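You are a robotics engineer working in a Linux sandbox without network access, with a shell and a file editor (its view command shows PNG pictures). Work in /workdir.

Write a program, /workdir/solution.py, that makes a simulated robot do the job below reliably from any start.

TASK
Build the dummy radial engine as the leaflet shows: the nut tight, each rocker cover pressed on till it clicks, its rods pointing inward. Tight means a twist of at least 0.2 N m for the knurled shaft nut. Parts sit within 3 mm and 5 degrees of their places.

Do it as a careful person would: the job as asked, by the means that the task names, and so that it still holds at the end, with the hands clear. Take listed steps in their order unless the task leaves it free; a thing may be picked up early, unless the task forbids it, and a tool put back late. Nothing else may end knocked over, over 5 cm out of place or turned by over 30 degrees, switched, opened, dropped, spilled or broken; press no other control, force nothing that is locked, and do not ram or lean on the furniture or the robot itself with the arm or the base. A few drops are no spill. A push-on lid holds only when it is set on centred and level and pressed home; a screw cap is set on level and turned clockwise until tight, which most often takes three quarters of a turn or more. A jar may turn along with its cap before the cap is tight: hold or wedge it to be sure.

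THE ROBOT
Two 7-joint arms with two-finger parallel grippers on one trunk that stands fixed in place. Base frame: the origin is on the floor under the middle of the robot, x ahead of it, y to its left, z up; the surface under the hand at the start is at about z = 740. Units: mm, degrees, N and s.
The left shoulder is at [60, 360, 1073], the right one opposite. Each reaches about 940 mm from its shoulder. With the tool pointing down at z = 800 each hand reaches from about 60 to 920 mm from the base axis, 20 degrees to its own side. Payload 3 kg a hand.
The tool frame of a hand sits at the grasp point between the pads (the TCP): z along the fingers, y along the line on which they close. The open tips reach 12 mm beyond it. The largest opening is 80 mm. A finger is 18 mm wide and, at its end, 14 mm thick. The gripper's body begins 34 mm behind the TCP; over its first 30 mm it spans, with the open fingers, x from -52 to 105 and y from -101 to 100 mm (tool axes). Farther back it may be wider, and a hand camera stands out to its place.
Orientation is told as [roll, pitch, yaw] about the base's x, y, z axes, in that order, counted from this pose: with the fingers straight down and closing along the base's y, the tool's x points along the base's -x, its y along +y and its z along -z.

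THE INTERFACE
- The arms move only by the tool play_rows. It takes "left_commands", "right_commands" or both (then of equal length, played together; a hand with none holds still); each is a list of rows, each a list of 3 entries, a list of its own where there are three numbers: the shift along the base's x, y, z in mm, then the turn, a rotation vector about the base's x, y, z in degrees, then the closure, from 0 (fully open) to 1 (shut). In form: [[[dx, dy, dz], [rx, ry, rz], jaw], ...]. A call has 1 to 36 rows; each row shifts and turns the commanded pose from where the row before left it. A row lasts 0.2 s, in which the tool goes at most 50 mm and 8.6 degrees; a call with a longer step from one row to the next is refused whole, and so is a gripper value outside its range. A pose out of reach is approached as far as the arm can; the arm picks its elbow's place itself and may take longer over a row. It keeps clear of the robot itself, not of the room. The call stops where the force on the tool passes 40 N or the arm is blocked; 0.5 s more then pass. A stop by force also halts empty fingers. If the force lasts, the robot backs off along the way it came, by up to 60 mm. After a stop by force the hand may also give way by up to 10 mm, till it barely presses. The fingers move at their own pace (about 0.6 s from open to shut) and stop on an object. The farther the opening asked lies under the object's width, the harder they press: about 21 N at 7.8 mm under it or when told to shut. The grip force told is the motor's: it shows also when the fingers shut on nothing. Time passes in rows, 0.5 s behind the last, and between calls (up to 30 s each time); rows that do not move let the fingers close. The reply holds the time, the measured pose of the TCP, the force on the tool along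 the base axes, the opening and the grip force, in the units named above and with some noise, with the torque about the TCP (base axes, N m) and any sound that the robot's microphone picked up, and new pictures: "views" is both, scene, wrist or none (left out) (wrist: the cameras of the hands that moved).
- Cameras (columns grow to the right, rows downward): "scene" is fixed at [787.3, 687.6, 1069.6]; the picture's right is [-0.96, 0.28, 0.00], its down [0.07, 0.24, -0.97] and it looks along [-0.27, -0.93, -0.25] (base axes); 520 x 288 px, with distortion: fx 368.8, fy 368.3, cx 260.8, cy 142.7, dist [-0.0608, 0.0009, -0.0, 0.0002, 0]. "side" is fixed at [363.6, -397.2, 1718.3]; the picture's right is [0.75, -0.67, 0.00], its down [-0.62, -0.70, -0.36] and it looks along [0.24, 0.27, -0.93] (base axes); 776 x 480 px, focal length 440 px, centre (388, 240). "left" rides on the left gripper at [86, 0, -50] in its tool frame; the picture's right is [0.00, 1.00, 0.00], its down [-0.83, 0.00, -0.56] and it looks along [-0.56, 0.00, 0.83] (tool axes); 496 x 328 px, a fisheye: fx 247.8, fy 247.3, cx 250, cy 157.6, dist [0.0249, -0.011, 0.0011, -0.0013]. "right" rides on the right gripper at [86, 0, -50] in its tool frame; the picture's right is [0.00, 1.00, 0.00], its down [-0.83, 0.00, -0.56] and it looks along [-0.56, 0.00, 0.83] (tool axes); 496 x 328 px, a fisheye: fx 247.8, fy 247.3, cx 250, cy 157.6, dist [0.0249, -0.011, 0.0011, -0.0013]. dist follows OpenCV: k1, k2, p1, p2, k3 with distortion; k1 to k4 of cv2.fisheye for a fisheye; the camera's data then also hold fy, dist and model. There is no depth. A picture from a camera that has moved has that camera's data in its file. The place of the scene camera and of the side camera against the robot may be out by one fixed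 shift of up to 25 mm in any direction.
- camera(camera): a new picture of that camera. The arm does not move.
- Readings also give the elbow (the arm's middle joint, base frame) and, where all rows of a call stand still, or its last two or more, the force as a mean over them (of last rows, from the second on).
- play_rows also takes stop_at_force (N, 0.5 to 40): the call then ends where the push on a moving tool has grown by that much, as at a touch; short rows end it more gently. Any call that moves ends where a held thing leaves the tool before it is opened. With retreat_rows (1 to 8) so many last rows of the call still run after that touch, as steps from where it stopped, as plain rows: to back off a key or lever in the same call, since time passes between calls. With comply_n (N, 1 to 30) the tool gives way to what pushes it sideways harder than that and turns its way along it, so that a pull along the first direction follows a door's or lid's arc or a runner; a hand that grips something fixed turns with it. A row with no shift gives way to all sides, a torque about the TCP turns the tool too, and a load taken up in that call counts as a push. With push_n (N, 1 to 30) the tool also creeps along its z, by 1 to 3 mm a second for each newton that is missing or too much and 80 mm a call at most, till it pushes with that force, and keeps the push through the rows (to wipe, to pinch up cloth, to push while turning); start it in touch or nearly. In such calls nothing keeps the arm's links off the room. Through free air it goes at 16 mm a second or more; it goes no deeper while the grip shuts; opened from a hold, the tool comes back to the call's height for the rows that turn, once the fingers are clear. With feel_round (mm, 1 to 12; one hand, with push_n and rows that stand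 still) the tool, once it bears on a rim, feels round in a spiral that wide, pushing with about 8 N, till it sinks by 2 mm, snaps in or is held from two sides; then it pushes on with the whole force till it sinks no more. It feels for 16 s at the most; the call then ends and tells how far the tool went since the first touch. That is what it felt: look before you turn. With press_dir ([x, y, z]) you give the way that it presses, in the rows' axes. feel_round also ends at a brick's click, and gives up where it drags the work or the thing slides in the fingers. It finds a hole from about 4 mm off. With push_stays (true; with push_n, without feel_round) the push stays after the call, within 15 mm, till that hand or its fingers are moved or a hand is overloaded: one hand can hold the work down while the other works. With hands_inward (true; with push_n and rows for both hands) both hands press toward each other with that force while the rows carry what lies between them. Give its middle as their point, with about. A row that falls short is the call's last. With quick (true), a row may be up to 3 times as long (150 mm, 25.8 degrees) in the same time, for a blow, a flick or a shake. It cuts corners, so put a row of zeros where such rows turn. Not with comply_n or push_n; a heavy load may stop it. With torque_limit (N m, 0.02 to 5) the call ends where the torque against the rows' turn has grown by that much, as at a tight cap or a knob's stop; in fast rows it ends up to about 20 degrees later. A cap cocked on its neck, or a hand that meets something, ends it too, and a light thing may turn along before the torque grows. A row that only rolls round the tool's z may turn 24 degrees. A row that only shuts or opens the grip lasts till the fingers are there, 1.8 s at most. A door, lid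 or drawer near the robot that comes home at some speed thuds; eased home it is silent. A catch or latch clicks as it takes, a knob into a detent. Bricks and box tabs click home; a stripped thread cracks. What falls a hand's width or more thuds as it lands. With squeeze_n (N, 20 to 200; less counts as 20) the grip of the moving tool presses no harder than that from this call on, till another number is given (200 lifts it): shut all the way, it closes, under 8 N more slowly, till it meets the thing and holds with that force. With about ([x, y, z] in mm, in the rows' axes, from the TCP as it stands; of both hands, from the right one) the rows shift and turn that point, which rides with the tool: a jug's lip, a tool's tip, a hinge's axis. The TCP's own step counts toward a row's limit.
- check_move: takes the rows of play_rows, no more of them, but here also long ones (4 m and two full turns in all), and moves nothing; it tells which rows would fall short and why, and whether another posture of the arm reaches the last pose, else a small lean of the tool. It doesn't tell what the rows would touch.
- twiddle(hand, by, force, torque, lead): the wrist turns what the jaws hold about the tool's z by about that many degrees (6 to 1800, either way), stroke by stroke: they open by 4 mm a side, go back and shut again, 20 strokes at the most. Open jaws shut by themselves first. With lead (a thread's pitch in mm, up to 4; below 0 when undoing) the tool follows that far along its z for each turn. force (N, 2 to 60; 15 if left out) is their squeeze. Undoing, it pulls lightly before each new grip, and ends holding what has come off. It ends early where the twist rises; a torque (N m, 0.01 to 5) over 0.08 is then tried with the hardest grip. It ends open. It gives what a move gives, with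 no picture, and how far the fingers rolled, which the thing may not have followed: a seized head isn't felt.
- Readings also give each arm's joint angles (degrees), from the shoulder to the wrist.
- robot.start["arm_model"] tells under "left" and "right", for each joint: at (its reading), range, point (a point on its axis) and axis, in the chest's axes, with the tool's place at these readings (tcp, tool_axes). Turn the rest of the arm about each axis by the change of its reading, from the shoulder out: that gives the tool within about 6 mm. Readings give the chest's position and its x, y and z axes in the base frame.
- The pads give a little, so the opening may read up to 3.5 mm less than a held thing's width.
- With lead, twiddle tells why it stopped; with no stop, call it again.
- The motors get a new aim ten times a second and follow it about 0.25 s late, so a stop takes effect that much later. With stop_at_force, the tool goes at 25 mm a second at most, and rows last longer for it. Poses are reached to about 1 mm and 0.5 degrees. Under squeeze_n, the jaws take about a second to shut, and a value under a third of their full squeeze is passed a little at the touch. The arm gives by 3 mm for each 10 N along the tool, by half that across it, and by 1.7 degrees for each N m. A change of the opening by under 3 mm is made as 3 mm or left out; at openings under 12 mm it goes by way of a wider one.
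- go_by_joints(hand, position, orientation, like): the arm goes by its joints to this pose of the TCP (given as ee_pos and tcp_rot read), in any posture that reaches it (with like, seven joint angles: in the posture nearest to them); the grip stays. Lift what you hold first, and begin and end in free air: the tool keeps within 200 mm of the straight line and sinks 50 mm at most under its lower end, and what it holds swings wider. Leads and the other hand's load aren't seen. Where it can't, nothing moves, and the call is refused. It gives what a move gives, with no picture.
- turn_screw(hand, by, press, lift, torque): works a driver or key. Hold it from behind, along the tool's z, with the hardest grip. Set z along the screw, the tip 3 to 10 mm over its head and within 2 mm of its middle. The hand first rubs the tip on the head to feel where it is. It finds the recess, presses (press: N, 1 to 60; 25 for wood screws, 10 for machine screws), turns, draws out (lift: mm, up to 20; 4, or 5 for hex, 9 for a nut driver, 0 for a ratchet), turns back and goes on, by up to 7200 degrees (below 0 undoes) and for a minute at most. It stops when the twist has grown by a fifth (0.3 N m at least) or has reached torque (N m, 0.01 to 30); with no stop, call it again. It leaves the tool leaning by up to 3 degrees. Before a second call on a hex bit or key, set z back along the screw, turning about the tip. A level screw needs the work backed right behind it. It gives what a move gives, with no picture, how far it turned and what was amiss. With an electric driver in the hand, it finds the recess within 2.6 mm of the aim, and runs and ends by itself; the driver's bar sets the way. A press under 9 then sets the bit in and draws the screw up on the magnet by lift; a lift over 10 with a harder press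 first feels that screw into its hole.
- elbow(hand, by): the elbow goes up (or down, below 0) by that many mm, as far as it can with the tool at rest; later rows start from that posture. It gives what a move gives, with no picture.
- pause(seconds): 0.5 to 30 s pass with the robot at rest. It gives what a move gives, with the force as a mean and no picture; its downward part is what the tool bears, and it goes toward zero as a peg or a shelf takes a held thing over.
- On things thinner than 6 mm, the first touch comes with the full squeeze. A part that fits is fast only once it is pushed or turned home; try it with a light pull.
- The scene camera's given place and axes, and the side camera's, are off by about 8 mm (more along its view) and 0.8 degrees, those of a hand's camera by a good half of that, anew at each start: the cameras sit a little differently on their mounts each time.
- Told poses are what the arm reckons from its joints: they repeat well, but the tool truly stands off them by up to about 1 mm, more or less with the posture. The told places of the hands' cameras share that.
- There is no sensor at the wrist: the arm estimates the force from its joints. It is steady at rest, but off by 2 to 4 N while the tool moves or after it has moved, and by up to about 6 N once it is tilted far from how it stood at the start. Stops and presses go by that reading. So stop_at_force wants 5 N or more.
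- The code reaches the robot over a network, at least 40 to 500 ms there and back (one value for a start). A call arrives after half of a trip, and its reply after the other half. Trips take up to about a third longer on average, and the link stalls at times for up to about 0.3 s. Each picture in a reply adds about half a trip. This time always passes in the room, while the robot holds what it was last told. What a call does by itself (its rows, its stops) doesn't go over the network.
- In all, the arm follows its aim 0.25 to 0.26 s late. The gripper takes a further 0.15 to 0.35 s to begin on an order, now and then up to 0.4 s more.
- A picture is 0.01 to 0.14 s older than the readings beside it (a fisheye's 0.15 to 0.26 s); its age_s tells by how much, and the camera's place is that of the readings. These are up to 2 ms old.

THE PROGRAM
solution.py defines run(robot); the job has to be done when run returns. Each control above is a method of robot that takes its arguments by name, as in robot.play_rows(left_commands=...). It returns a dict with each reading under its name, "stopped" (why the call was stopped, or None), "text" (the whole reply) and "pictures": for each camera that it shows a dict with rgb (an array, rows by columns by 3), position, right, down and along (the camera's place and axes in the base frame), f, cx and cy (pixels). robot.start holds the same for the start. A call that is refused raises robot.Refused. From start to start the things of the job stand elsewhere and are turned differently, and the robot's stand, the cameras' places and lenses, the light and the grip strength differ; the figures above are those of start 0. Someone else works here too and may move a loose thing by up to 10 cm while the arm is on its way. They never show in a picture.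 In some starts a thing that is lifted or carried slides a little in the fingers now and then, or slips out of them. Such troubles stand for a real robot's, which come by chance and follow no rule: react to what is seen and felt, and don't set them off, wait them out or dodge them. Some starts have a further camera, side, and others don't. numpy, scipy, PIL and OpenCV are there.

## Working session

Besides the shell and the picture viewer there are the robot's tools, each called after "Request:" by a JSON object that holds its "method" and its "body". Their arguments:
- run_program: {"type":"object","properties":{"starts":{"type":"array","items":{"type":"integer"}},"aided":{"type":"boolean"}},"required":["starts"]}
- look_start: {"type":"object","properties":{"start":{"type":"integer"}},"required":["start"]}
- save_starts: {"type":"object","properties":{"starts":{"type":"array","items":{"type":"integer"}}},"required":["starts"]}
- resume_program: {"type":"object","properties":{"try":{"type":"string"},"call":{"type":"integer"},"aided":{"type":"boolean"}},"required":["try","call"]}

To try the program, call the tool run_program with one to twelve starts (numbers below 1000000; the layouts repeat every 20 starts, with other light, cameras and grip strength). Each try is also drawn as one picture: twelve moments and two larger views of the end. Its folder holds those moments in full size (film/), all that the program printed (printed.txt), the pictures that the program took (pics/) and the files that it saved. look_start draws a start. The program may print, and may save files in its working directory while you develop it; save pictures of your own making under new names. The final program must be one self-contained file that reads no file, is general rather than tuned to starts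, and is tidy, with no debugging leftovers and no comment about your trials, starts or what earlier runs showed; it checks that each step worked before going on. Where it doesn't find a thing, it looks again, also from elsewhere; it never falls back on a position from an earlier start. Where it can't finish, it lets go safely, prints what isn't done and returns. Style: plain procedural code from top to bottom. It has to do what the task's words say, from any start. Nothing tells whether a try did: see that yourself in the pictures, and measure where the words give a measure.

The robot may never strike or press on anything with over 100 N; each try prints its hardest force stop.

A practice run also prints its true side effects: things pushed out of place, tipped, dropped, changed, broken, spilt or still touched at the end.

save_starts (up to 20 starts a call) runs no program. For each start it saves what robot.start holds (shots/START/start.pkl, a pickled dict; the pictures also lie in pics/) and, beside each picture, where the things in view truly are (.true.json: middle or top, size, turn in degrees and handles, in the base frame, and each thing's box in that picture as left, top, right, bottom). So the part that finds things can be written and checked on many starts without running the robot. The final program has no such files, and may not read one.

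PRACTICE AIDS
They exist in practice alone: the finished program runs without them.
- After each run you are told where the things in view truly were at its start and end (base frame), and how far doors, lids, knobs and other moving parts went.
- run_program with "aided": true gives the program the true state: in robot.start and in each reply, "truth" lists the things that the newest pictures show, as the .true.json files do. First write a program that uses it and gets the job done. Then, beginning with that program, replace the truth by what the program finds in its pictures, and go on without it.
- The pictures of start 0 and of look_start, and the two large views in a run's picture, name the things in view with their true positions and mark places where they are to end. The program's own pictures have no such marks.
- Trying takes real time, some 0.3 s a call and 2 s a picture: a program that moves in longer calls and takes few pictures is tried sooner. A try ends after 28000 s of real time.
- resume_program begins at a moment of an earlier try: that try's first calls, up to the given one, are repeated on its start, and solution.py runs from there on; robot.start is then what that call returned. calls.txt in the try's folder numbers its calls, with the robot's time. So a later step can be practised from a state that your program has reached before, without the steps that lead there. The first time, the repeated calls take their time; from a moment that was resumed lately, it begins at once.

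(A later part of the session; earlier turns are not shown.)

```bash
cd /workdir && awk '/^#38[5-9] /,/^#42[4] /' runs/025_start136/log.txt | cut -c1-230 | head -120
```

```text
#385 723.9 r12 [439.8, -458.5, 755.6] [-0.1, 14.9, 13.8] op 44.3 0.0 F [0.0, 0.7, 1.9] T 0.02  
#386 725.4 r2 [439.8, -458.5, 755.7] [-0.1, 14.9, 13.8] op 29.3 38.3 F [0.0, 0.7, 1.9] T 0.0  
   carry 95.0
#387 727.1 r4 [439.6, -458.3, 834.4] [-0.1, 14.9, 13.8] op 29.3 38.0 F [-0.1, 0.9, -0.6] T 0.09  
#388 728.9 rJ [557.4, -255.3, 834.8] [0.1, 14.9, -27.4] op 29.3 38.0 F [-0.2, 0.4, 0.5] T -0.01   [16, 22, -6, 126, 16, 45, 25]
#389 730.4 r4 [557.3, -255.5, 834.8] [0.1, 14.9, -27.4] op 29.3 38.4 F [-0.4, 0.5, 0.5] T -0.02 PIC 
   fit rocker cover q 0.82 [-0.03 -0.49  0.31 -0.13  0.12 -0.56] at [ 555.7  -255.2   819.18] -28.0
   fit rocker cover q 0.86 [-0.27 -0.64  0.54 -0.66  0.4  -0.82] at [ 555.43 -255.22  819.41] -28.3
   fit engine q 0.64 [-0.01 -0.13  0.06 -0.26 -0.06  0.1 ] at [ 478.36 -214.38  740.06] 23.8
   fit cylinder q 0.53 [ 2.17 -0.25  0.    0.   -0.    0.41] at [ 557.22 -255.81  760.01] -27.2
#390 732.6 r2 [558.6, -256.4, 832.0] [0.1, 14.9, -26.5] op 29.3 37.9 F [-0.3, 0.8, 1.4] T 0.14  
#391 735.9 r12 [558.4, -255.5, 805.2] [0.1, 14.9, -26.5] op 29.3 37.9 F [0.2, 0.7, 0.2] T 0.13  STOP stopped in row 12 (right hand): the force on the tool changed by as much as was asked; the commanded pose now lies on the row's l
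#392 739.3 r14 [559.5, -254.8, 804.7] [0.5, 14.9, -26.4] op 29.3 37.6 F [-8.9, 5.1, 19.2] T 0.07  
#393 742.7 r14 [558.8, -254.3, 803.9] [0.4, 15.3, -26.3] op 29.3 38.3 F [-8.3, 3.6, 17.9] T 0.03  
ENTER rocker cover False height 4.0 err [0.06 1.71 0.21]
#394 744.2 r4 [558.8, -256.6, 828.5] [0.2, 15.0, -26.6] op 29.3 38.1 F [0.6, 1.2, 0.5] T 0.12 PIC 
   fit rocker cover q 0.83 [ 0.39  0.19  0.5  -0.12  0.07 -0.15] at [ 557.62 -256.29  813.38] -27.4
   fit rocker cover q 0.84 [ 0.18  0.06  0.7  -0.61  0.29 -0.33] at [ 557.38 -256.32  813.59] -27.5
   fit engine q 0.66 [-2.1  -2.54  0.38 -0.2  -0.1   3.5 ] at [ 477.47 -217.55  740.38] 27.3
   fit cylinder q 0.63 [ 2.36  0.05 -0.   -0.   -0.    0.21] at [ 559.01 -253.92  760.01] -23.9
#395 746.4 r2 [560.5, -254.6, 828.6] [0.2, 15.0, -23.3] op 29.3 38.1 F [-0.8, 1.1, 0.0] T 0.12  
#396 749.5 r11 [561.4, -254.6, 805.5] [0.3, 14.9, -23.3] op 29.3 37.9 F [-0.3, -0.7, 0.6] T 0.0  STOP stopped in row 11 (right hand): the force on the tool changed by as much as was asked; the commanded pose now lies on the row's 
#397 752.9 r14 [561.8, -254.2, 805.4] [0.3, 14.7, -23.2] op 29.3 38.0 F [-3.0, -1.4, 20.9] T -0.01  
#398 756.4 r14 [562.2, -254.0, 805.6] [0.5, 14.7, -23.0] op 29.3 38.1 F [-1.4, -0.2, 20.8] T -0.02  
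ENTER rocker cover False height 6.2 err [2.12 0.09 0.05]
#399 757.8 r4 [558.7, -254.1, 828.3] [0.3, 14.8, -22.9] op 29.3 37.5 F [-1.0, 1.0, -2.1] T 0.11 PIC 
   fit rocker cover q 0.85 [-0.53 -0.17 -0.33 -0.11  0.04 -0.03] at [ 557.01 -253.8   812.85] -23.7
   fit rocker cover q 0.83 [-0.48 -0.27 -0.44 -0.55  0.31 -0.17] at [ 557.02 -253.92  812.74] -23.9
   fit engine q 0.62 [ 0.01 -0.18 -0.22 -0.29 -0.12  0.02] at [ 477.56 -217.7   739.78] 27.4
   fit cylinder q 0.62 [ 2.25  0.23 -0.   -0.   -0.   -0.03] at [ 559.06 -253.83  760.01] -24.1
#400 760.0 r2 [559.6, -254.7, 828.3] [0.3, 14.8, -22.9] op 29.3 38.0 F [-0.8, 0.5, -2.0] T 0.12  
#401 763.0 r11 [559.6, -253.7, 805.0] [0.3, 14.8, -22.9] op 29.3 37.8 F [-0.6, 0.7, 0.3] T 0.13  STOP stopped in row 11 (right hand): the force on the tool changed by as much as was asked; the commanded pose now lies on the row's 
#402 766.4 r14 [560.6, -252.8, 804.5] [0.7, 14.7, -23.5] op 29.3 38.3 F [-8.4, 3.2, 19.4] T 0.18  
#403 769.8 r14 [560.5, -252.3, 803.9] [0.6, 14.8, -23.4] op 29.3 38.5 F [-8.4, 4.3, 19.3] T 0.16  
ENTER rocker cover False height 4.1 err [-0.13  1.76 -0.19]
FREE [476.    16.   756.13] [ 0. 14.  0.] tilt 1 fall 1
   carry 105.0
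#404 771.9 r3 [560.6, -254.4, 845.2] [0.3, 14.5, -23.7] op 29.3 38.2 F [-1.2, 1.6, -0.6] T 0.01  
#405 773.6 rJ [475.5, 15.7, 845.0] [0.2, 14.0, 0.1] op 29.3 37.9 F [-0.3, 1.8, -0.5] T 0.07   [41, 26, -1, 116, 13, 49, 30]
#406 774.9 r3 [475.9, 16.2, 776.5] [0.2, 14.0, 0.1] op 29.3 38.7 F [-0.2, 0.4, 1.0] T -0.01  
#407 776.7 r6 [476.1, 16.0, 756.2] [0.2, 14.1, 0.1] op 29.3 38.3 F [-0.3, 1.6, 0.4] T 0.15  
#408 778.1 r2 [476.1, 16.0, 756.2] [0.2, 14.0, 0.1] op 44.3 0.0 F [-0.4, 1.6, 0.4] T 0.14  
PLAN rocker cover right hold 0 cost 0 w 30/44 tilt 0 from [474.54  15.54 740.  ] -1 seat -1
#409 780.8 r6 [476.0, 16.0, 915.5] [0.2, 14.0, 0.1] op 44.3 0.1 F [-1.0, 1.2, -1.4] T 0.05  
#410 785.6 rJ [474.8, 15.1, 914.9] [0.0, -0.1, 179.4] op 44.3 0.1 F [-0.6, 1.0, 0.9] T -0.05   [39, 14, 4, 125, -1, 41, -136]
#411 787.4 r6 [474.3, 15.5, 828.6] [0.0, -0.1, 179.3] op 44.3 0.1 F [1.3, 1.1, -1.0] T 0.05 PIC 
   fit rocker cover q 0.99 [-0.45  0.16  0.    0.    0.    1.19] at [474.09  15.7  740.  ] 0.5
#412 788.6 r1 [474.2, 15.3, 798.4] [0.0, -0.2, -179.6] op 44.3 0.1 F [0.6, 1.2, 0.5] T 0.02  
#413 791.6 r12 [474.6, 15.8, 753.4] [0.0, -0.2, -179.7] op 44.3 0.1 F [0.4, 0.1, 0.4] T 0.02  
#414 793.2 r2 [474.7, 15.8, 753.5] [0.0, -0.1, -179.7] op 29.3 37.8 F [0.4, 0.1, 0.4] T 0.02  
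   carry 95.0
#415 795.0 r4 [474.0, 15.6, 834.8] [0.0, -0.2, -179.7] op 29.3 37.9 F [0.4, -0.1, -0.1] T 0.12  
#416 797.0 rJ [556.7, -253.6, 835.4] [-0.1, 0.1, 155.9] op 29.3 38.2 F [0.5, 0.7, -0.1] T 0.15   [4, 18, 8, 136, -6, 26, -140]
#417 798.5 r4 [556.8, -253.2, 835.3] [-0.1, 0.1, 155.9] op 29.3 38.4 F [0.4, 0.6, -0.1] T 0.13 PIC 
   fit rocker cover q 0.75 [-0.96 -0.75  0.56 -0.1  -0.04 -0.17] at [ 555.65 -253.49  821.86] -24.3
   fit rocker cover q 0.79 [-0.56 -0.79  0.81 -0.27 -0.29 -0.2 ] at [ 556.   -253.68  822.1 ] -24.3
   fit engine q 0.64 [-2.1  -2.83  0.19  0.05 -0.28  3.31] at [ 477.   -221.19  740.19] 30.7
   fit cylinder q 0.65 [-0.27 -0.2   0.    0.    0.   -0.85] at [ 557.95 -252.17  760.  ] -21.6
#418 800.6 r2 [559.2, -251.9, 829.9] [-0.1, 0.1, 158.7] op 29.3 38.2 F [0.6, 0.6, 0.0] T 0.18  
#419 804.0 r12 [558.6, -251.4, 801.6] [-0.1, 0.1, 158.7] op 29.3 37.5 F [0.3, 0.5, 1.3] T 0.06  STOP stopped in row 12 (right hand): the force on the tool changed by as much as was asked; the commanded pose now lies on the row's l
#420 807.4 r14 [559.0, -251.1, 801.3] [-0.5, -0.2, 158.5] op 29.3 37.8 F [-8.0, 1.4, 18.1] T 0.14  
#421 810.9 r14 [559.3, -252.0, 797.2] [-0.1, -0.3, 158.3] op 29.3 38.1 F [-5.4, 2.4, 7.5] T -0.05   heard: snap
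ENTER rocker cover True height -0.5 err [ 0.28 -0.08 -0.27]
#422 812.5 r2 [559.2, -252.0, 797.2] [-0.1, -0.2, 158.3] op 44.3 0.0 F [0.2, 1.1, -0.1] T -0.08  
#423 814.2 r5 [559.5, -252.0, 842.4] [-0.1, -0.2, 158.3] op 44.3 0.1 F [0.0, 0.6, 0.5] T 0.07 PIC 
   fit rocker cover q 0.92 [ 0.64  0.46 -0.34  0.01  0.02  0.08] at [ 558.62 -252.06  783.96] -21.5
   fit rocker cover q 0.93 [ 0.45  0.46 -4.53  0.02  0.27  0.12] at [ 558.44 -251.99  783.77] -21.5
   SEATED rocker cover [ 0.64  0.46 -0.34  0.01  0.02  0.08]
MOUNTED 14
PLAN rocker cover right hold 6 cost 6 w 16/30 tilt 0 from [ 374.21 -390.4   740.  ] -3 seat -2
#424 816.5 r4 [559.5, -252.3, 915.4] [-0.1, -0.2, 158.4] op 44.3 0.1 F [0.5, 0.9, -0.5] T 0.15  
```

```bash
cd /workdir && awk '/^#56[6] /,/^#999 /' runs/025_start136/log.txt | cut -c1-230 | head -150
```

```text
#566 1172.3 r6 [459.6, -9.9, 829.3] [-0.1, -0.1, 95.8] op 44.5 0.0 F [0.3, -0.2, 0.1] T 0.07 PIC 
   fit rocker cover q 0.96 [ 0.52 -0.1   0.    0.    0.   -4.  ] at [459.91 -10.4  740.  ] -88.1
#567 1173.5 r1 [460.2, -10.3, 798.9] [-0.1, 0.0, 91.7] op 44.5 0.0 F [0.9, -0.7, 0.2] T 0.13  
#568 1176.5 r12 [460.5, -10.6, 753.2] [-0.1, 0.0, 91.8] op 44.5 0.2 F [-1.0, 0.3, 0.2] T -0.02  
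#569 1178.0 r2 [460.5, -10.6, 753.3] [-0.1, 0.0, 91.8] op 29.3 38.1 F [-0.9, 0.3, 0.2] T -0.02  
   carry 125.0
#570 1180.4 r5 [459.9, -10.4, 864.9] [-0.1, 0.0, 91.7] op 29.3 38.0 F [0.5, 0.7, -0.4] T 0.05  
#571 1182.7 rJ [420.4, -236.3, 865.1] [0.1, -0.1, 9.0] op 29.3 38.4 F [2.0, 0.0, 0.2] T -0.08   [24, -3, -5, 160, 0, 23, 10]
#572 1184.1 r4 [394.4, -236.5, 865.2] [0.1, -0.1, 9.1] op 29.3 37.3 F [1.1, -0.3, 0.1] T 0.08 PIC 
   fit rocker cover q 0.70 [-1.02  0.33  0.69  0.06 -0.46  0.16] at [ 395.48 -236.63  851.89] -170.7
   fit rocker cover q 0.86 [-0.19  0.39  0.94  0.31 -3.36 -0.43] at [ 394.66 -236.83  852.14] -171.3
   fit engine q 0.71 [ 0.11  0.26  0.41  0.   -0.1  -0.05] at [ 480.68 -222.5   740.41] -16.8
   fit cylinder q 0.82 [-0.28 -0.02  0.   -0.   -0.    0.04] at [ 394.96 -235.86  760.  ] -171.1
#573 1187.0 r3 [394.1, -236.0, 829.7] [0.4, -3.1, 9.6] op 29.3 37.8 F [0.8, 0.9, 0.9] T -0.01  
#574 1190.1 r12 [393.7, -235.5, 801.3] [0.4, -3.0, 9.6] op 29.3 37.9 F [0.6, -0.1, -0.1] T 0.0  STOP stopped in row 12 (right hand): the force on the tool changed by as much as was asked; the commanded pose now lies on the row's l
#575 1193.5 r14 [393.9, -235.5, 796.5] [0.2, -3.5, 9.0] op 29.3 38.3 F [-2.8, 1.9, 9.0] T 0.06   heard: snap
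ENTER rocker cover True height -0.8 err [-0.03  0.18 -0.36]
#576 1195.4 r2 [393.7, -235.6, 796.5] [0.5, -3.6, 9.0] op 44.3 0.0 F [0.6, 1.2, 0.8] T 0.04  
#577 1197.0 r5 [393.6, -235.9, 841.9] [0.3, -3.9, 8.9] op 44.3 0.1 F [1.7, 1.3, -0.2] T -0.08 PIC 
   fit rocker cover q 0.93 [-0.4  -0.14 -0.19 -0.01  0.    0.19] at [ 395.3  -235.64  784.11] -170.9
   fit rocker cover q 0.93 [-0.69 -0.18 -4.36 -0.24  0.8   0.24] at [ 395.57 -235.56  783.94] -170.8
   SEATED rocker cover [-0.4  -0.14 -0.19 -0.01  0.    0.19]
MOUNTED 18
#578 1199.1 r4 [419.9, -236.4, 915.5] [0.3, -3.8, 8.9] op 44.3 0.0 F [0.1, 0.2, -0.8] T 0.07  
#579 1203.8 rJ [563.8, -247.7, 915.2] [0.0, 0.1, 163.1] op 44.3 0.2 F [1.4, 0.3, 0.1] T -0.02   [16, 8, -4, 134, 1, 38, -151]
#580 1205.4 r5 [563.9, -247.1, 858.1] [0.0, 0.1, 163.1] op 80.0 0.0 F [-0.7, 0.6, 1.3] T -0.05 PIC 
   fit engine q 0.69 [ 0.62  0.61  0.37  0.17 -0.16 -0.  ] at [ 481.46 -222.1   740.37] -16.8
   fit cylinder q 0.41 [-0.37 -0.44  0.    0.    0.   -1.29] at [ 564.18 -247.64  760.  ] -18.1
#581 1209.2 r4 [564.4, -247.3, 858.3] [0.0, 0.1, 163.1] op 0.0 29.2 F [-1.2, 0.4, 1.4] T 0.0  
#582 1210.2 r2 [565.0, -247.6, 818.3] [0.0, 0.1, 163.1] op 0.0 28.9 F [0.6, 0.5, 2.2] T -0.03  
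#583 1212.3 r7 [565.4, -247.5, 808.8] [0.0, 0.2, 163.1] op 0.0 29.6 F [-6.0, -3.3, 25.9] T 0.05  
#584 1213.3 r2 [567.3, -247.5, 807.6] [-0.1, 0.2, 163.2] op 0.0 29.2 F [-4.0, -2.1, 34.3] T 0.12  
#585 1214.4 r2 [564.1, -246.9, 837.4] [0.0, 0.1, 163.1] op 0.0 29.1 F [-1.0, -1.1, -0.1] T -0.1  
#586 1216.2 r4 [564.4, -247.5, 915.3] [0.0, 0.1, 163.1] op 0.0 28.8 F [-0.2, 1.0, -0.8] T 0.08  
#587 1218.0 rJ [553.3, -172.9, 915.0] [0.3, 0.0, -145.3] op 0.0 29.2 F [0.4, 0.4, -0.3] T 0.06   [16, 10, 4, 132, -2, 39, -193]
#588 1219.7 r5 [552.7, -172.5, 858.4] [0.1, -0.2, -145.4] op 80.0 0.1 F [1.4, 0.6, -0.1] T 0.09 PIC 
   fit engine q 0.68 [-0.41 -0.46  0.42 -0.21 -0.28  0.57] at [ 480.93 -222.42  740.42] -16.3
   fit cylinder q 0.40 [-0.11  0.5  -0.   -0.   -0.    1.37] at [ 551.6  -171.87  760.  ] 36.5
#589 1223.3 r4 [552.0, -171.8, 858.1] [0.1, -0.2, -144.9] op 0.0 29.8 F [1.0, -0.2, 1.0] T 0.01  
#590 1224.3 r2 [552.2, -171.8, 818.2] [0.1, -0.2, -144.9] op 0.0 29.2 F [0.7, 1.7, 1.5] T 0.03  
#591 1226.3 r7 [552.6, -171.7, 808.5] [0.1, -0.2, -145.0] op 0.0 30.3 F [-7.0, -1.4, 23.2] T -0.02  
#592 1227.4 r2 [554.5, -169.8, 807.4] [0.2, 0.1, -145.1] op 0.0 28.9 F [-5.1, 0.1, 32.6] T -0.01  
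#593 1228.4 r2 [551.7, -172.4, 837.9] [0.1, -0.2, -145.0] op 0.0 30.0 F [0.1, -0.4, -0.9] T -0.08  
#594 1230.2 r4 [551.6, -172.5, 915.5] [0.1, -0.2, -144.9] op 0.0 29.9 F [0.0, 1.1, 0.2] T -0.08  
#595 1235.6 rJ [300.2, -350.2, 1139.9] [-0.1, -0.2, -0.2] op 0.0 30.0 F [1.4, 1.7, -0.9] T 0.04   [2, -61, 0, 156, 0, 85, 2]
#596 1238.9 lJ [486.2, -136.3, 914.7] [-0.1, 0.1, -93.4] op 79.6 0.1 F [0.6, 1.1, 0.9] T 0.06   [48, 28, 2, 103, -1, 49, -43]
#597 1240.6 l5 [486.6, -135.6, 858.1] [-0.1, 0.0, -93.4] op 79.6 0.1 F [-1.4, -0.2, 0.1] T 0.08 PIC 
   fit engine q 0.69 [-0.89  1.06  0.15 -0.02  0.22 -0.3 ] at [ 480.37 -221.15  740.15] -16.6
   fit cylinder q 0.44 [-0.35 -0.02  0.    0.    0.   -0.26] at [ 486.07 -134.69  760.  ] 86.0
#598 1244.3 l4 [487.0, -134.5, 858.4] [-0.1, 0.0, -93.9] op 0.0 27.3 F [-1.0, 0.7, 0.2] T 0.04  
#599 1245.3 l2 [486.9, -134.4, 818.7] [-0.1, 0.0, -93.9] op 0.0 28.5 F [-0.7, 0.2, 0.2] T -0.09  
#600 1247.3 l7 [487.0, -134.4, 808.0] [0.0, -0.1, -94.0] op 0.0 27.5 F [-7.2, 7.6, 22.2] T -0.03  
#601 1248.4 l2 [487.3, -134.5, 807.9] [0.0, -0.1, -94.1] op 0.0 27.8 F [-10.9, 12.2, 34.3] T -0.09  
#602 1249.4 l2 [486.1, -134.2, 837.8] [-0.1, 0.0, -93.9] op 0.0 27.2 F [0.3, -0.7, -1.2] T -0.04  
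#603 1251.1 l4 [486.5, -134.3, 914.8] [-0.1, 0.0, -93.9] op 0.0 27.8 F [0.0, -0.7, -0.8] T -0.02  
#604 1254.3 lJ [300.2, 539.9, 1139.8] [0.1, -0.2, 0.0] op 0.0 28.0 F [1.3, 1.0, 0.2] T 0.11   [-38, -48, 1, 150, 0, 78, -37]
#605 1257.0 rJ [420.1, -162.3, 915.1] [-0.1, 0.2, -42.2] op 0.0 29.5 F [1.5, -0.1, 0.3] T -0.03   [27, -7, 1, 154, 0, 34, 71]
#606 1258.6 r5 [416.0, -162.6, 857.9] [-0.2, -0.2, -42.2] op 80.0 0.1 F [-0.7, -0.6, 0.4] T 0.17 PIC 
   fit engine q 0.73 [ 0.36 -0.68  0.55  0.03 -0.02 -0.08] at [ 480.53 -221.9   740.55] -16.6
   fit cylinder q 0.50 [-0.41  0.25  0.    0.    0.    0.26] at [ 416.37 -163.75  760.  ] 137.9
#607 1261.7 r4 [416.7, -163.8, 857.9] [-0.2, -0.2, -42.1] op 0.0 24.3 F [0.1, 0.4, 0.7] T 0.18  
#608 1262.7 r2 [416.6, -163.7, 818.4] [0.0, -0.1, -42.1] op 0.0 24.4 F [-0.9, 0.6, 0.7] T 0.04  
#609 1264.8 r7 [416.7, -163.7, 808.7] [0.2, -0.2, -42.3] op 0.0 24.7 F [-7.5, -4.0, 30.5] T 0.01  
#610 1265.9 r2 [417.6, -163.6, 808.8] [0.1, -0.2, -42.3] op 9.5 0.1 F [-1.4, -0.4, 10.1] T 0.05  STOP stopped in row 2 (right hand): the force on the tool passed its limit at 47 N (the readings are from after the stop); the comman
#611 1266.8 r1 [415.9, -163.2, 837.9] [0.0, 0.1, -42.3] op 0.0 0.1 F [1.1, 0.7, 0.7] T -0.06  
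#612 1268.6 r4 [419.5, -163.7, 914.2] [-0.1, 0.1, -42.4] op 0.0 0.2 F [-0.7, -0.2, -0.3] T -0.02  
#613 1270.9 rJ [420.0, -236.0, 914.6] [0.0, 0.2, 9.1] op 0.0 0.1 F [-0.8, -0.5, 0.9] T 0.04   [21, -12, -2, 159, -1, 33, 10]
#614 1272.5 r5 [394.8, -235.9, 858.3] [-0.2, -0.1, 9.0] op 80.0 0.0 F [0.0, 0.1, 0.9] T -0.06 PIC 
   fit engine q 0.71 [ 0.03 -0.32  0.5   0.03  0.03 -0.16] at [ 480.46 -222.21  740.5 ] -16.8
   fit cylinder q 0.51 [-0.43  0.03 -0.   -0.   -0.    0.8 ] at [ 394.96 -235.66  760.  ] -170.3
#615 1275.9 r4 [394.8, -235.8, 858.4] [-0.2, -0.1, 9.5] op 0.0 27.8 F [0.1, 0.5, 0.9] T 0.0  
#616 1276.9 r2 [394.8, -235.7, 819.0] [-0.2, -0.1, 9.5] op 0.0 27.5 F [0.0, -0.5, 1.3] T 0.16  
#617 1279.0 r7 [394.7, -235.7, 808.6] [-0.1, -0.3, 9.5] op 0.0 27.7 F [-8.5, -3.8, 31.8] T 0.08  
#618 1280.0 r2 [395.3, -235.6, 808.7] [-0.1, -0.2, 9.5] op 0.0 0.1 F [2.4, 1.2, 1.9] T -0.1  STOP stopped in row 2 (right hand): the force on the tool passed its limit at 43 N (the readings are from after the stop); the commanded 
#619 1280.8 r1 [395.2, -235.8, 837.2] [-0.1, -0.3, 9.5] op 0.0 0.1 F [1.5, 0.7, -1.2] T -0.05  
#620 1282.7 r4 [419.8, -235.9, 914.8] [0.0, 0.0, 9.6] op 0.0 0.1 F [-0.1, 0.1, 0.8] T 0.0  
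#621 1285.0 rJ [437.5, -297.8, 915.2] [0.1, -0.2, 60.3] op 0.0 0.1 F [-1.0, 0.6, 1.3] T -0.01   [12, -12, -3, 159, -1, 33, -51]
#622 1286.6 r5 [437.7, -297.9, 858.3] [0.2, 0.0, 60.3] op 80.0 0.1 F [0.2, 0.6, -0.5] T 0.1 PIC 
   fit engine q 0.72 [ 0.79  0.07  0.24  0.1  -0.19 -0.13] at [ 481.24 -222.37  740.24] -16.9
   fit cylinder q 0.41 [ 0.35 -0.01  0.   -0.   -0.   -0.14] at [ 437.76 -298.18  760.  ] -119.9
#623 1290.2 r4 [437.7, -297.9, 858.4] [0.2, 0.0, 60.3] op 0.0 27.5 F [0.2, 0.5, -0.6] T 0.11  
#624 1291.3 r2 [437.8, -298.5, 818.5] [0.2, 0.0, 60.4] op 0.0 27.8 F [1.9, 0.4, 0.7] T 0.03  
#625 1293.3 r7 [438.2, -298.4, 808.5] [0.1, -0.1, 60.4] op 0.0 27.3 F [-9.0, -1.8, 32.2] T 0.2  
#626 1294.3 r2 [439.1, -298.5, 809.0] [0.1, -0.1, 60.5] op 0.4 0.7 F [1.2, 0.0, 1.3] T 0.07  STOP stopped in row 2 (right hand): the force on the tool passed its limit at 42 N (the readings are from after the stop); the commanded 
#627 1295.1 r1 [437.7, -298.0, 836.7] [0.0, -0.1, 60.3] op 0.0 0.1 F [0.8, -0.3, -0.7] T 0.01  
#628 1296.9 r4 [437.2, -298.1, 914.2] [0.0, -0.1, 60.4] op 0.0 0.1 F [0.0, -0.6, -1.8] T -0.1  
#629 1299.0 rJ [513.9, -304.0, 915.2] [0.2, 0.0, 111.7] op 0.0 0.0 F [-0.2, 0.5, 0.4] T 0.01   [14, 0, -7, 145, 0, 35, -104]
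#630 1301.2 r5 [513.3, -302.8, 858.2] [-0.1, 0.0, 111.5] op 80.0 0.0 F [0.6, 0.2, -1.2] T 0.04 PIC 
   fit engine q 0.72 [-0.19 -0.18  0.02  0.09 -0.05  0.06] at [ 481.   -222.49  740.02] -16.9
   fit cylinder q 0.39 [ 0.2   0.21  0.    0.   -0.   -0.07] at [ 513.41 -303.46  760.  ] -68.4
#631 1304.1 r4 [513.3, -302.8, 858.2] [-0.1, 0.0, 111.5] op 0.0 29.7 F [0.7, 0.2, -1.3] T 0.04  
#632 1305.2 r2 [513.0, -303.1, 818.2] [-0.1, 0.0, 111.5] op 0.0 29.9 F [0.4, -1.0, 0.4] T 0.02  
#633 1307.2 r7 [513.2, -303.2, 808.8] [-0.1, 0.0, 111.6] op 0.0 29.6 F [-10.0, -2.8, 28.4] T 0.15  
#634 1308.3 r2 [514.3, -304.0, 808.9] [-0.1, -0.2, 111.9] op 9.7 0.0 F [0.3, -0.1, 2.7] T 0.12  STOP stopped in row 2 (right hand): the force on the tool passed its limit at 41 N (the readings are from after the stop); the command
#635 1309.2 r1 [513.4, -303.7, 837.1] [0.0, -0.1, 111.3] op 0.0 0.1 F [-0.1, 1.3, -1.3] T 0.05  
#636 1310.8 r4 [512.7, -303.1, 913.4] [0.0, -0.1, 111.3] op 0.0 0.0 F [-0.1, 1.0, -2.1] T -0.04  
#637 1314.1 rJ [300.0, -349.7, 1139.9] [-0.3, 0.0, 0.2] op 0.0 0.1 F [0.8, 0.0, -1.0] T -0.08   [2, -61, 0, 156, 0, 85, 2]
SAY The engine is built.
END cpu 141
```

```bash
cd /workdir && cat src/b.py src/d.py
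```

```text
# Keeping clear

def obstacles(job, besides=None):
    """Points on everything that is known to stand on the bench."""
    things = [(item.part, item.place) for item in job.loose if item is not besides]
    things += [] if job.plate is None else [(job.engine, job.plate)]
    return np.vstack([job.leaflet, job.clutter] + [apply(place, thing.cloud) for thing, place in things])


def corners_of(boxes):
    return np.array([box(*bounds) for bounds in boxes])


def gap(points, tool, boxes):
    """The least distance between these points and these boxes, which ride with the hand."""
    near = apply(inv(tool), points[np.abs(points - apply(tool, (0, 0, 100)))[:, :2].max(1) < 180])[:, None]
    return np.linalg.norm(np.maximum(np.maximum(boxes[:, ::2] - near, near - boxes[:, 1::2]), 0), axis=-1).min(initial=50)


def clearance(job, points, tool, opening):
    """The least gap between the hand and these points, the wall and the table."""
    boxes = hand_boxes(opening)
    corners = apply(tool, corners_of(boxes))
    return min(gap(points, tool, boxes), corners[..., 1].min() - job.wall, corners[2:, :, 2].min() - TABLE)


# Moving an arm

def make_arm(robot, hand):
    joints = robot.start["arm_model"][hand]
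    chest = pose(*robot.start["chest position"])
    tool = pose(*joints["tcp"])
    tool[:3, :3] = np.transpose(joints["tool_axes"]) * [-1, 1, -1]
    arm = Record(robot=robot, hand=hand, side=1 if hand == "left" else -1, rest=np.array(joints["at"]),
                 pivots=apply(chest, joints["point"]), axes=np.array(joints["axis"]), rest_tool=chest @ tool,
                 limits=np.transpose(joints["range"]), mount=np.eye(4), jaw=0.0, clicks=0, load=None, parked=False,
                 calibrated=False, barred=[])
    take_readings(arm, robot.start)
    arm.aim = arm.tool
    return arm


def take_readings(arm, reply):
    roll, pitch, yaw = reply[arm.hand + "_tcp_rot"]
    arm.tool = pose(*reply[arm.hand + "_ee_pos"], yaw, pitch, roll)
    arm.angles = np.array(reply[arm.hand + "_joint angles"])
    arm.opening, arm.twist = reply[arm.hand + "_opening"], reply[arm.hand + "_wrist_torque"][2]
    arm.clicks += "snap" in reply["text"]
    arm.stopped, arm.picture = reply["stopped"], (reply.get("pictures") or {}).get(arm.hand)
    if arm.stopped:
        arm.aim = arm.tool


def forward(arm, angles):
    """The hand's pose at these joint angles, and a point on each joint's axis with that axis."""
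    link, pivots, axes = np.eye(4), [], []
    for pivot, axis, turn in zip(arm.pivots, arm.axes, angles - arm.rest):
        pivots.append(apply(link, pivot))
        axes.append(link[:3, :3] @ axis)
        joint = nudge([0, 0, 0, *axis * turn])
        joint[:3, 3] = pivot - joint[:3, :3] @ pivot
        link = link @ joint
    return link @ arm.rest_tool, np.array(pivots), np.array(axes)


def solve(arm, goal, guess):
    """The joint angles for this pose near the guessed ones, with the third joint left as it is; or None."""
    angles, free = np.array(guess, float), [0, 1, 3, 4, 5, 6]
    for _ in range(14):
        tool, pivots, axes = forward(arm, angles)
        error = between(tool, goal)
        if np.abs(error).max() < 0.5:
            return angles
        rates = np.hstack([np.radians(np.cross(axes, tool[:3, 3] - pivots)), axes])[free].T
        step = np.linalg.lstsq(rates, error, rcond=None)[0]
        angles[free] += step * min(1, 35 / np.abs(step).max())
    return None


def comfortable(job, arm, angles):
    """Whether this posture keeps off the joints' limits, the wall, the bench and the other arm's parking place."""
    if angles is None or (np.minimum(angles - arm.limits[0], arm.limits[1] - angles) < [10, 10, 10, 5, 10, 10, 10]).any():
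        return False
    _, pivots, axes = forward(arm, angles)
    elbow_reach = 111 * abs(axes[3, 1]) + 60 * np.sqrt(1 - min(axes[3, 1] ** 2, 1))
    limb = np.linspace(pivots[3], pivots[5:], 6).reshape(-1, 3)
    other = np.add(PARKING[-arm.side], np.linspace(0, (0, 0, 280), 6))
    return (angles[3] > 40 and min(pivots[3, 1] - elbow_reach, pivots[5, 1] - 60) > job.wall + 10
            and pivots[5, 2] > TABLE + 160 and np.linalg.norm(limb[:, None] - other, axis=-1).min() > 200)


def staging(job, goal, height=CRUISE, off_wall=140):
    """The pose above goal, at least this high and this far from the wall, at which a swing begins or ends."""
    x, y, z = goal[:3, 3]
    if z < CRUISE:
        x = min(max(x, 420), job.leaflet_foot - 25)
    return pose(x, max(y, job.wall + off_wall), max(z, height)) @ pose(*-goal[:3, 3]) @ goal


def posture(job, arm, goal):
    """Joint angles at the staging pose from which the arm gets to goal without flipping its wrist, or None."""
    stage, reach = staging(job, goal), goal[:2, 3] - arm.pivots[0, :2]
    if np.hypot(*reach) > 850 or any(alike(stage, barred, 15) for barred in arm.barred):
        return None
    heading = -arm.side * np.degrees(np.arctan2(reach[1], reach[0]))
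    wrist = (heading + arm.side * np.degrees(np.arctan2(-goal[0, 1], goal[1, 1])) + 225) % 360 - 225
    for swing in (0, 25, -25, 50, -50):
        angles = solve(arm, goal, [heading - swing, 20, swing, 125, 0, 35, wrist])
        if angles is None and np.hypot(*reach) > 600:
            return None
        staged = solve(arm, stage, angles) if comfortable(job, arm, angles) else None
        if comfortable(job, arm, staged) and (abs(staged[4] - angles[4]) < 50
                                              or abs(staged[5] * np.sin(np.radians(staged[4]))) < 4):
            return staged
    return None


def rows_through(arm, goals, pace, turn_pace=8.0):
    rows = []
    for goal in goals:
        step = between(arm.aim, goal)
        count = int(max(np.linalg.norm(step[:3]) / pace, np.linalg.norm(step[3:]) / turn_pace)) + 1
        rows += [[(step[:3] / count).tolist(), (step[3:] / count).tolist(), arm.jaw]] * count
        arm.aim = goal
    return rows


def play(arm, rows, views="none", **options):
    take_readings(arm, arm.robot.play_rows(**{arm.hand + "_commands": rows}, views=views, **options))
    if arm.load and arm.opening < arm.load.opening - 8:
        part, arm.load = arm.load.part, None
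        raise Mishap(f"the {part.name} slipped out of the fingers")


def still(arm, count):
    return [[[0, 0, 0], [0, 0, 0], arm.jaw]] * count


def move(arm, *goals, pace=35.0, settle=0, **options):
    """Goes through these poses in straight lines at pace mm a row; tells whether it got there without a stop."""
    arm.parked = False
    play(arm, rows_through(arm, goals, pace) + still(arm, settle), **options)
    return not arm.stopped


def set_opening(arm, opening, **options):
    arm.jaw = 1 - opening / 80
    play(arm, still(arm, 2), **options)


def look(arm, goal):
    """Goes to goal and takes a picture at rest."""
    if not move(arm, goal, settle=3, views="wrist"):
        raise Mishap(f"the {arm.hand} arm was stopped on its way")
    if apart(arm.tool, goal) > 2:
        arm.aim = arm.tool
    return make_view(arm.picture, arm.hand, arm.tool, arm.opening, arm.mount)


def go_by_joints(arm, goal, angles):
    """Tells whether the arm found a way to this pose and posture."""
    try:
        reply = arm.robot.go_by_joints(hand=arm.hand, position=goal[:3, 3].tolist(), like=angles.tolist(),
                                       orientation=Rotation.from_matrix(goal[:3, :3]).as_euler("xyz", True).tolist())
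    except arm.robot.Refused:
        return False
    arm.aim, arm.parked = goal, False
    take_readings(arm, reply)
    if arm.stopped:
        play(arm, still(arm, 1))
        raise Mishap(f"the {arm.hand} arm was stopped on its way")
    return True


def swing_ends(job, arm, goal, angles):
    """The lowest staging poses between which the hand swings clear; a load is carried low, so as not to fall far."""
    points, boxes = obstacles(job), hand_boxes(80)
    if arm.load:
        load = apply(arm.load.held, arm.load.part.cloud)
        boxes = np.vstack([hand_boxes(arm.opening), np.c_[load.min(0), load.max(0)].ravel()])
    for off_wall, height in lattice((140, 200, 260), np.arange(TABLE + 65 if arm.load else CRUISE, CRUISE + 61, 10)):
        start, stage = staging(job, arm.aim, height, off_wall), staging(job, goal, height, off_wall)
        first, last = solve(arm, start, arm.angles), solve(arm, stage, angles)
        if first is None or not comfortable(job, arm, last):
            continue
        swing = np.array([forward(arm, posed)[0] for posed in np.linspace(first, last, 40)])
        _, side, low = np.min([apply(tool, corners_of(boxes)).min((0, 1)) for tool in swing], axis=0)
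        level = [np.linspace(above, at_height(end, above[2, 3]), 5) for end, above in ((arm.aim, start), (goal, stage))]
        if (side > job.wall + 12 and low > TABLE + 42
                and all(gap(points, tool, boxes) > 12 for tool in np.vstack([swing] + level))):
            return start, stage
    return staging(job, arm.aim, CRUISE + 60, 200), staging(job, goal, CRUISE + 60, 200)


def swing_to(job, arm, goal):
    """Takes the hand up and by its joints to a staging pose of goal, if need be by way of higher, upright poses."""
    angles = posture(job, arm, goal)
    if angles is None:
        raise Mishap(f"the {arm.hand} arm does not reach a place")
    start, stage = swing_ends(job, arm, goal, angles)
    if apart(arm.aim, start) > 1 and not move(arm, at_height(arm.aim, start[2, 3]), start):
        raise Mishap(f"the {arm.hand} arm was stopped on its way up")
    if not go_by_joints(arm, stage, angles):
        for end, like in ((start, arm.angles), (stage, angles)):
            go_by_joints(arm, pose(*end[:2, 3], max(end[2, 3], CRUISE) + 50, yaw_of(end)), like)
        if not go_by_joints(arm, stage, angles):
            arm.barred.append(staging(job, goal))
            raise Mishap(f"the {arm.hand} arm found no way")


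def park(job, arm):
    if not arm.parked:
        swing_to(job, arm, pose(*PARKING[arm.side]))
        arm.parked = True


def travel(job, arm, goal):
    """Clears the other arm out of the way and brings this one above goal."""
    for other in job.arms:
        if other is not arm:
            park(job, other)
    swing_to(job, arm, goal)
# Looking the bench over

def look_past_load(job, arm, goal):
    travel(job, arm, goal)
    arm.jaw = 1.0 if arm.load else 0.0
    view = look(arm, goal)
    if arm.load:
        blank_out(view, apply(view.tool @ arm.load.held, arm.load.part.cloud), view.free)
    return view


def look_from_first(job, arm, goals):
    """A list with the picture from the first of these poses that the arm can take up, if there is one."""
    points = obstacles(job)
    for goal in goals:
        if clearance(job, points, goal, 80) > 15 and posture(job, arm, goal) is not None:
            return [look_past_load(job, arm, goal)]
    return []


def survey_views(job):
    """Pictures of the whole mat and its surroundings, from other places each time; the arm with a load goes last."""
    views, middle = [], job.mat[:, 1].mean()
    shift = pose(*[(0, 0, 0), (30, 40, 0), (-30, -30, 30), (0, 60, 60)][job.surveys % 4])
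    job.surveys += 1
    for arm in sorted(job.arms, key=lambda arm: arm.load is not None):
        inner, outer = (middle + 130, middle + 310) if arm.side > 0 else (middle - 90, max(middle - 250, job.wall + 160))
        for ahead, y, pitch in ((60, outer, 20), (260, outer, 8), (260, inner, 8), (60, inner, 20)):
            wish = shift @ pose(job.mat[0, 0] + ahead, y, TABLE + 260, pitch=pitch) @ pose(86, 0, -50)
            views += look_from_first(job, arm, [pose(-back) @ wish for back in range(0, 200, 20)])
    return views


def views_around(job, arm, centre):
    """Yields close pictures of this point from several sides."""
    toward = (arm.pivots[0] - centre) * [1, 1, 0]
    for yaw, height, x, y in ((0, 165, -10, 70), (0, 125, 20, -70), (90, 155, 10, 60), (90, 125, 30, -50),
                              (180, 125, 20, -60), (180, 165, -10, 60)):
        wish = pose(*centre + (0, 0, height), -arm.side * yaw) @ pose(x, y)
        yield from look_from_first(job, arm, [pose(*toward / np.linalg.norm(toward) * back) @ wish for back in range(0, 120, 20)])


def read_room(job):
    """Finds the mat and what the hands must keep clear of. Returns the pictures that it took."""
    views = [look_past_load(job, arm, pose(430, arm.side * 250, TABLE + 280, pitch=15)) for arm in job.arms]
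    job.mat = find_mat(overhead(views))
    job.wall = find_wall(overhead(views), job.mat)
    near = survey_views(job)
    top = overhead(views + near)
    job.mat = find_mat(top)
    job.wall, job.leaflet, job.clutter = find_wall(top, job.mat), find_leaflet(top, job.mat), find_clutter(top, job.mat)
    job.leaflet_foot = job.leaflet[:, 0].min(initial=1000)
    return near


def locate_engine(job, views):
    job.plate, quality = find_engine(views, job.mat, job.engine)
    if quality < 0.5:
        raise Mishap("the engine is not in sight")


def locate_parts(job, views):
    """Notes the loose parts that stand where they were known to; returns the others, which want a closer look."""
    for view in views:
        view.camera = view.told @ job.arms[HANDS.index(view.hand)].mount
    carried = [arm.load.part for arm in job.arms if arm.load]
    found = find_parts(views, [part for part in KIT for _ in open_seats(job, part)[carried.count(part):]], job.plate)
    job.loose = [item for item in found if not job.begun or any(
        other.part is item.part and any(alike(place, other.place, 8) for place in turned(item.part, item.place))
        for other in job.loose)]
    for item in found:
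        job.clutter = job.clutter[np.linalg.norm(job.clutter[:, :2] - centre_of(item)[:2], axis=1) > 60]
    return [item for item in found if item not in job.loose]


def fit_mount(views, plate):
    """How the camera truly sits, from views of the bare plate; with the plate's pose and the misfit in pixels."""
    matches = []
    for view in views:
        points, normal, weight, _ = seen_edges(view, PLATE, view.plate)
        uv = project(view, apply(view.plate, points))
        offset, strength = edge_offsets(view, uv, normal, 1.5)
        matches.append((view, points, normal, (uv * normal).sum(1) + offset, np.sqrt(weight * strength / 4)))

    def misfit(x):
        errors = [x / [10, 10, 10, 1, 1, 1, 50, 50, 50]]
        for view, points, normal, measured, trust in matches:
            view.camera = view.told @ nudge(x[:6])
            uv = project(view, apply(plate @ pose(x[6], x[7], 0, x[8]), points))
            errors.append(trust * ((uv * normal).sum(1) - measured))
        return np.concatenate(errors)

    result = least_squares(misfit, np.zeros(9), loss="soft_l1", f_scale=0.3)
    x = result.x
    return nudge(x[:6]), plate @ pose(x[6], x[7], 0, x[8]), np.abs(result.fun[9:]).sum() / sum(m[4].sum() for m in matches)


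def calibrate(job, arm):
    """Measures the hand camera's place by looking at the bare plate from several sides."""
    views = []
    for view in views_around(job, arm, job.plate[:3, 3]):
        view.plate, quality = fit(view, PLATE, job.plate, (20, 20, 8, 0, 0, 3), (5, 5, 5, 1, 1, 2))
        if quality < 0.55:
            raise Mishap("the plate is not where it was")
        views.append(view)
    if len(views) < 4:
        raise RuntimeError(f"the {arm.hand} arm cannot look at the plate from all sides")
    mount, plate, misfit = fit_mount(views, job.plate)
    if misfit > 0.8:
        raise Mishap("the views of the plate do not agree")
    arm.mount, job.plate, arm.calibrated = mount, plate, True


def see_engine(job, view):
    """The engine's pose as this view shows it."""
    plate, quality = fit(view, job.engine, job.plate, (7, 7, 0, 0, 0, 12), (3, 3, 1, 0.15, 0.15, 4))
    if quality < 0.5:
        raise Mishap("the engine is not where it was")
    job.plate = pose(*plate[:2, 3], TABLE, yaw_of(plate))
    return plate


def see_seat(job, view, part, seat):
    """Where this seat is; a cover's seat goes by the head of its cylinder."""
    place = at_height(see_engine(job, view) @ seat, TABLE + seat[2, 3])
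    if part is COVER:
        head = pose(z=COVER.seats[0][2, 3] - DECK)
        cylinder, quality = fit(view, CYLINDER, place @ inv(head), (1.5, 1.5, 0, 0, 0, 1.5), (1, 1, 0, 0, 0, 1))
        place = cylinder @ head if quality > CYLINDER.sure else place
    return pose(*place[:3, 3], yaw_of(place))


def is_home(part, seat, place):
    """Whether a part at this place sits on this seat; a cover may still want pressing and the nut may be run down."""
    error = between(np.eye(4), inv(seat) @ place)
    return (np.hypot(*error[:2]) < 3 and -9 < error[2] < (5.5 if part is COVER else 3)
            and tilt_of(place) < 6 and abs(error[5]) * part.keyed < 6)


def see_seated(view, part, seat):
    """The part's pose if this view shows it home on this seat, else None."""
    home, quality = fit(view, part, seat, (1.5, 1.5, 0, 0, 0, 1.5), (1, 1, 0.5, 0.3, 0.3, 1))
    span = (4, 4, 4, 0, 8, 6) if part.keyed else (2, 2, 8, 0, 0, 0)
    astray, better = fit(view, part, raised(seat, span[2]), span, (3, 3, 4, 4, 4, 4))
    if better > quality + 0.08:
        home, quality = astray, better
    return home if quality > part.sure + 0.05 * (part is CYLINDER) and is_home(part, seat, home) else None


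def close_views(job, spot):
    """Pictures of this spot from several sides, by the arm that is nearer, or by both if that gives too few."""
    views = []
    for arm in sorted(job.arms, key=lambda arm: np.linalg.norm(spot - arm.pivots[0]) + 100 * arm.parked):
        if len(views) < 4:
            views += views_around(job, arm, spot - (0, 0, 8))
    return views


def clearest(views, spot, count):
    around = spot + box(-20, 20, -20, 20, 0, 0)
    return sorted(views, key=lambda view: np.linalg.norm(view.camera[:3, 3] - spot)
                  / (sample(view.free, project(view, around)).mean() + 0.01))[:count]


def inspect_seats(job, part):
    """Strikes those parts of this kind off the mounted ones that are no longer home. Returns its pictures."""
    views, kept = close_views(job, job.plate[:3, 3] + (0, 0, 40)), []
    for view in views:
        view.plate = fit(view, job.engine, job.plate, (7, 7, 0, 0, 0, 6), (3, 3, 1, 0.15, 0.15, 4))[0]
    for other, seat in job.mounted:
        near = clearest(views, apply(job.plate @ seat, other.middle), 3)
        if other is not part or sum(see_seated(view, part, view.plate @ seat) is not None for view in near) >= 2:
            kept.append((other, seat))
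    set_mounted(job, kept)
    return views


def known_pieces(job, part):
    """Sets of points whose hulls cover the known things that may show this part's colour."""
    things = [(HUB, job.plate)] + [(other, job.plate @ seat) for other, seat in job.mounted]
    things += [(item.part, item.place) for item in job.loose]
    fixtures = np.vstack([job.leaflet, job.clutter])[::7, None] + box(-8, 8, -30, 30, -48, 8)
    return list(np.maximum(fixtures, (0, -np.inf, TABLE))) + [
        apply(place, other.point[other.owner == piece]) for other, place in things
        if part.colour in (other.colour, "grey") for piece in np.unique(other.owner)]


def seek(job, part, spot):
    """Looks closely for a part that lies any way up near this spot and notes it. Tells whether it is there."""
    views, known = close_views(job, spot), known_pieces(job, part)
    if len(views) < 2:
        return False
    spot = next(likely_spots(views, part, known, [(*spot[:2] - 45, TABLE + 2), (*spot[:2] + 45, spot[2] + 35)], 3), spot)
    place, quality = find_fallen(clearest(views, spot, 4), part, known, spot)
    if quality < part.sure + 0.1:
        spot = apply(place, part.core.mean(0))
        place, quality = max((place, quality), find_fallen(clearest(views, spot, 4), part, known, spot), key=lambda t: t[1])
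    item = Record(part=part, place=place)
    taken = [centre_of(other) for other in job.loose if other.part is part or part is NUT] + [
        apply(job.plate @ seat, other.middle) for other, seat in job.mounted if other is part]
    if quality < part.sure or any(np.linalg.norm(centre_of(item) - centre) < 8 for centre in taken):
        return False
    seats = [seat for seat in open_seats(job, part) if is_home(part, job.plate @ seat, place)]
    if seats:
        set_mounted(job, job.mounted + [(part, seats[0])])
        job.unpressed = job.unpressed or part is COVER
    else:
        if tilt_of(place) < 5 and abs(place[2, 3] - TABLE) < 2.5:
            item.place = pose(*place[:2, 3], TABLE, yaw_of(place))
        job.loose.append(item)
    return True


def hunt(job, part, views, leads):
    """Seeks the missing parts of this kind at these spots, and then wherever the pictures show their colour."""
    bench = [(job.mat[0, 0] - 30, job.wall, TABLE + 2), (*job.mat[1] + (170, 230), TABLE + 95)]
    tried = []
    while missing(job, part) and len(tried) < len(leads) + 4:
        spots = chain(leads, likely_spots(views, part, known_pieces(job, part), bench, 5))
        spot = next((spot for spot in spots if all(np.linalg.norm(spot - other) > 25 for other in tried)), None)
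        if spot is None:
            return
        tried.append(spot)
        seek(job, part, spot)
```

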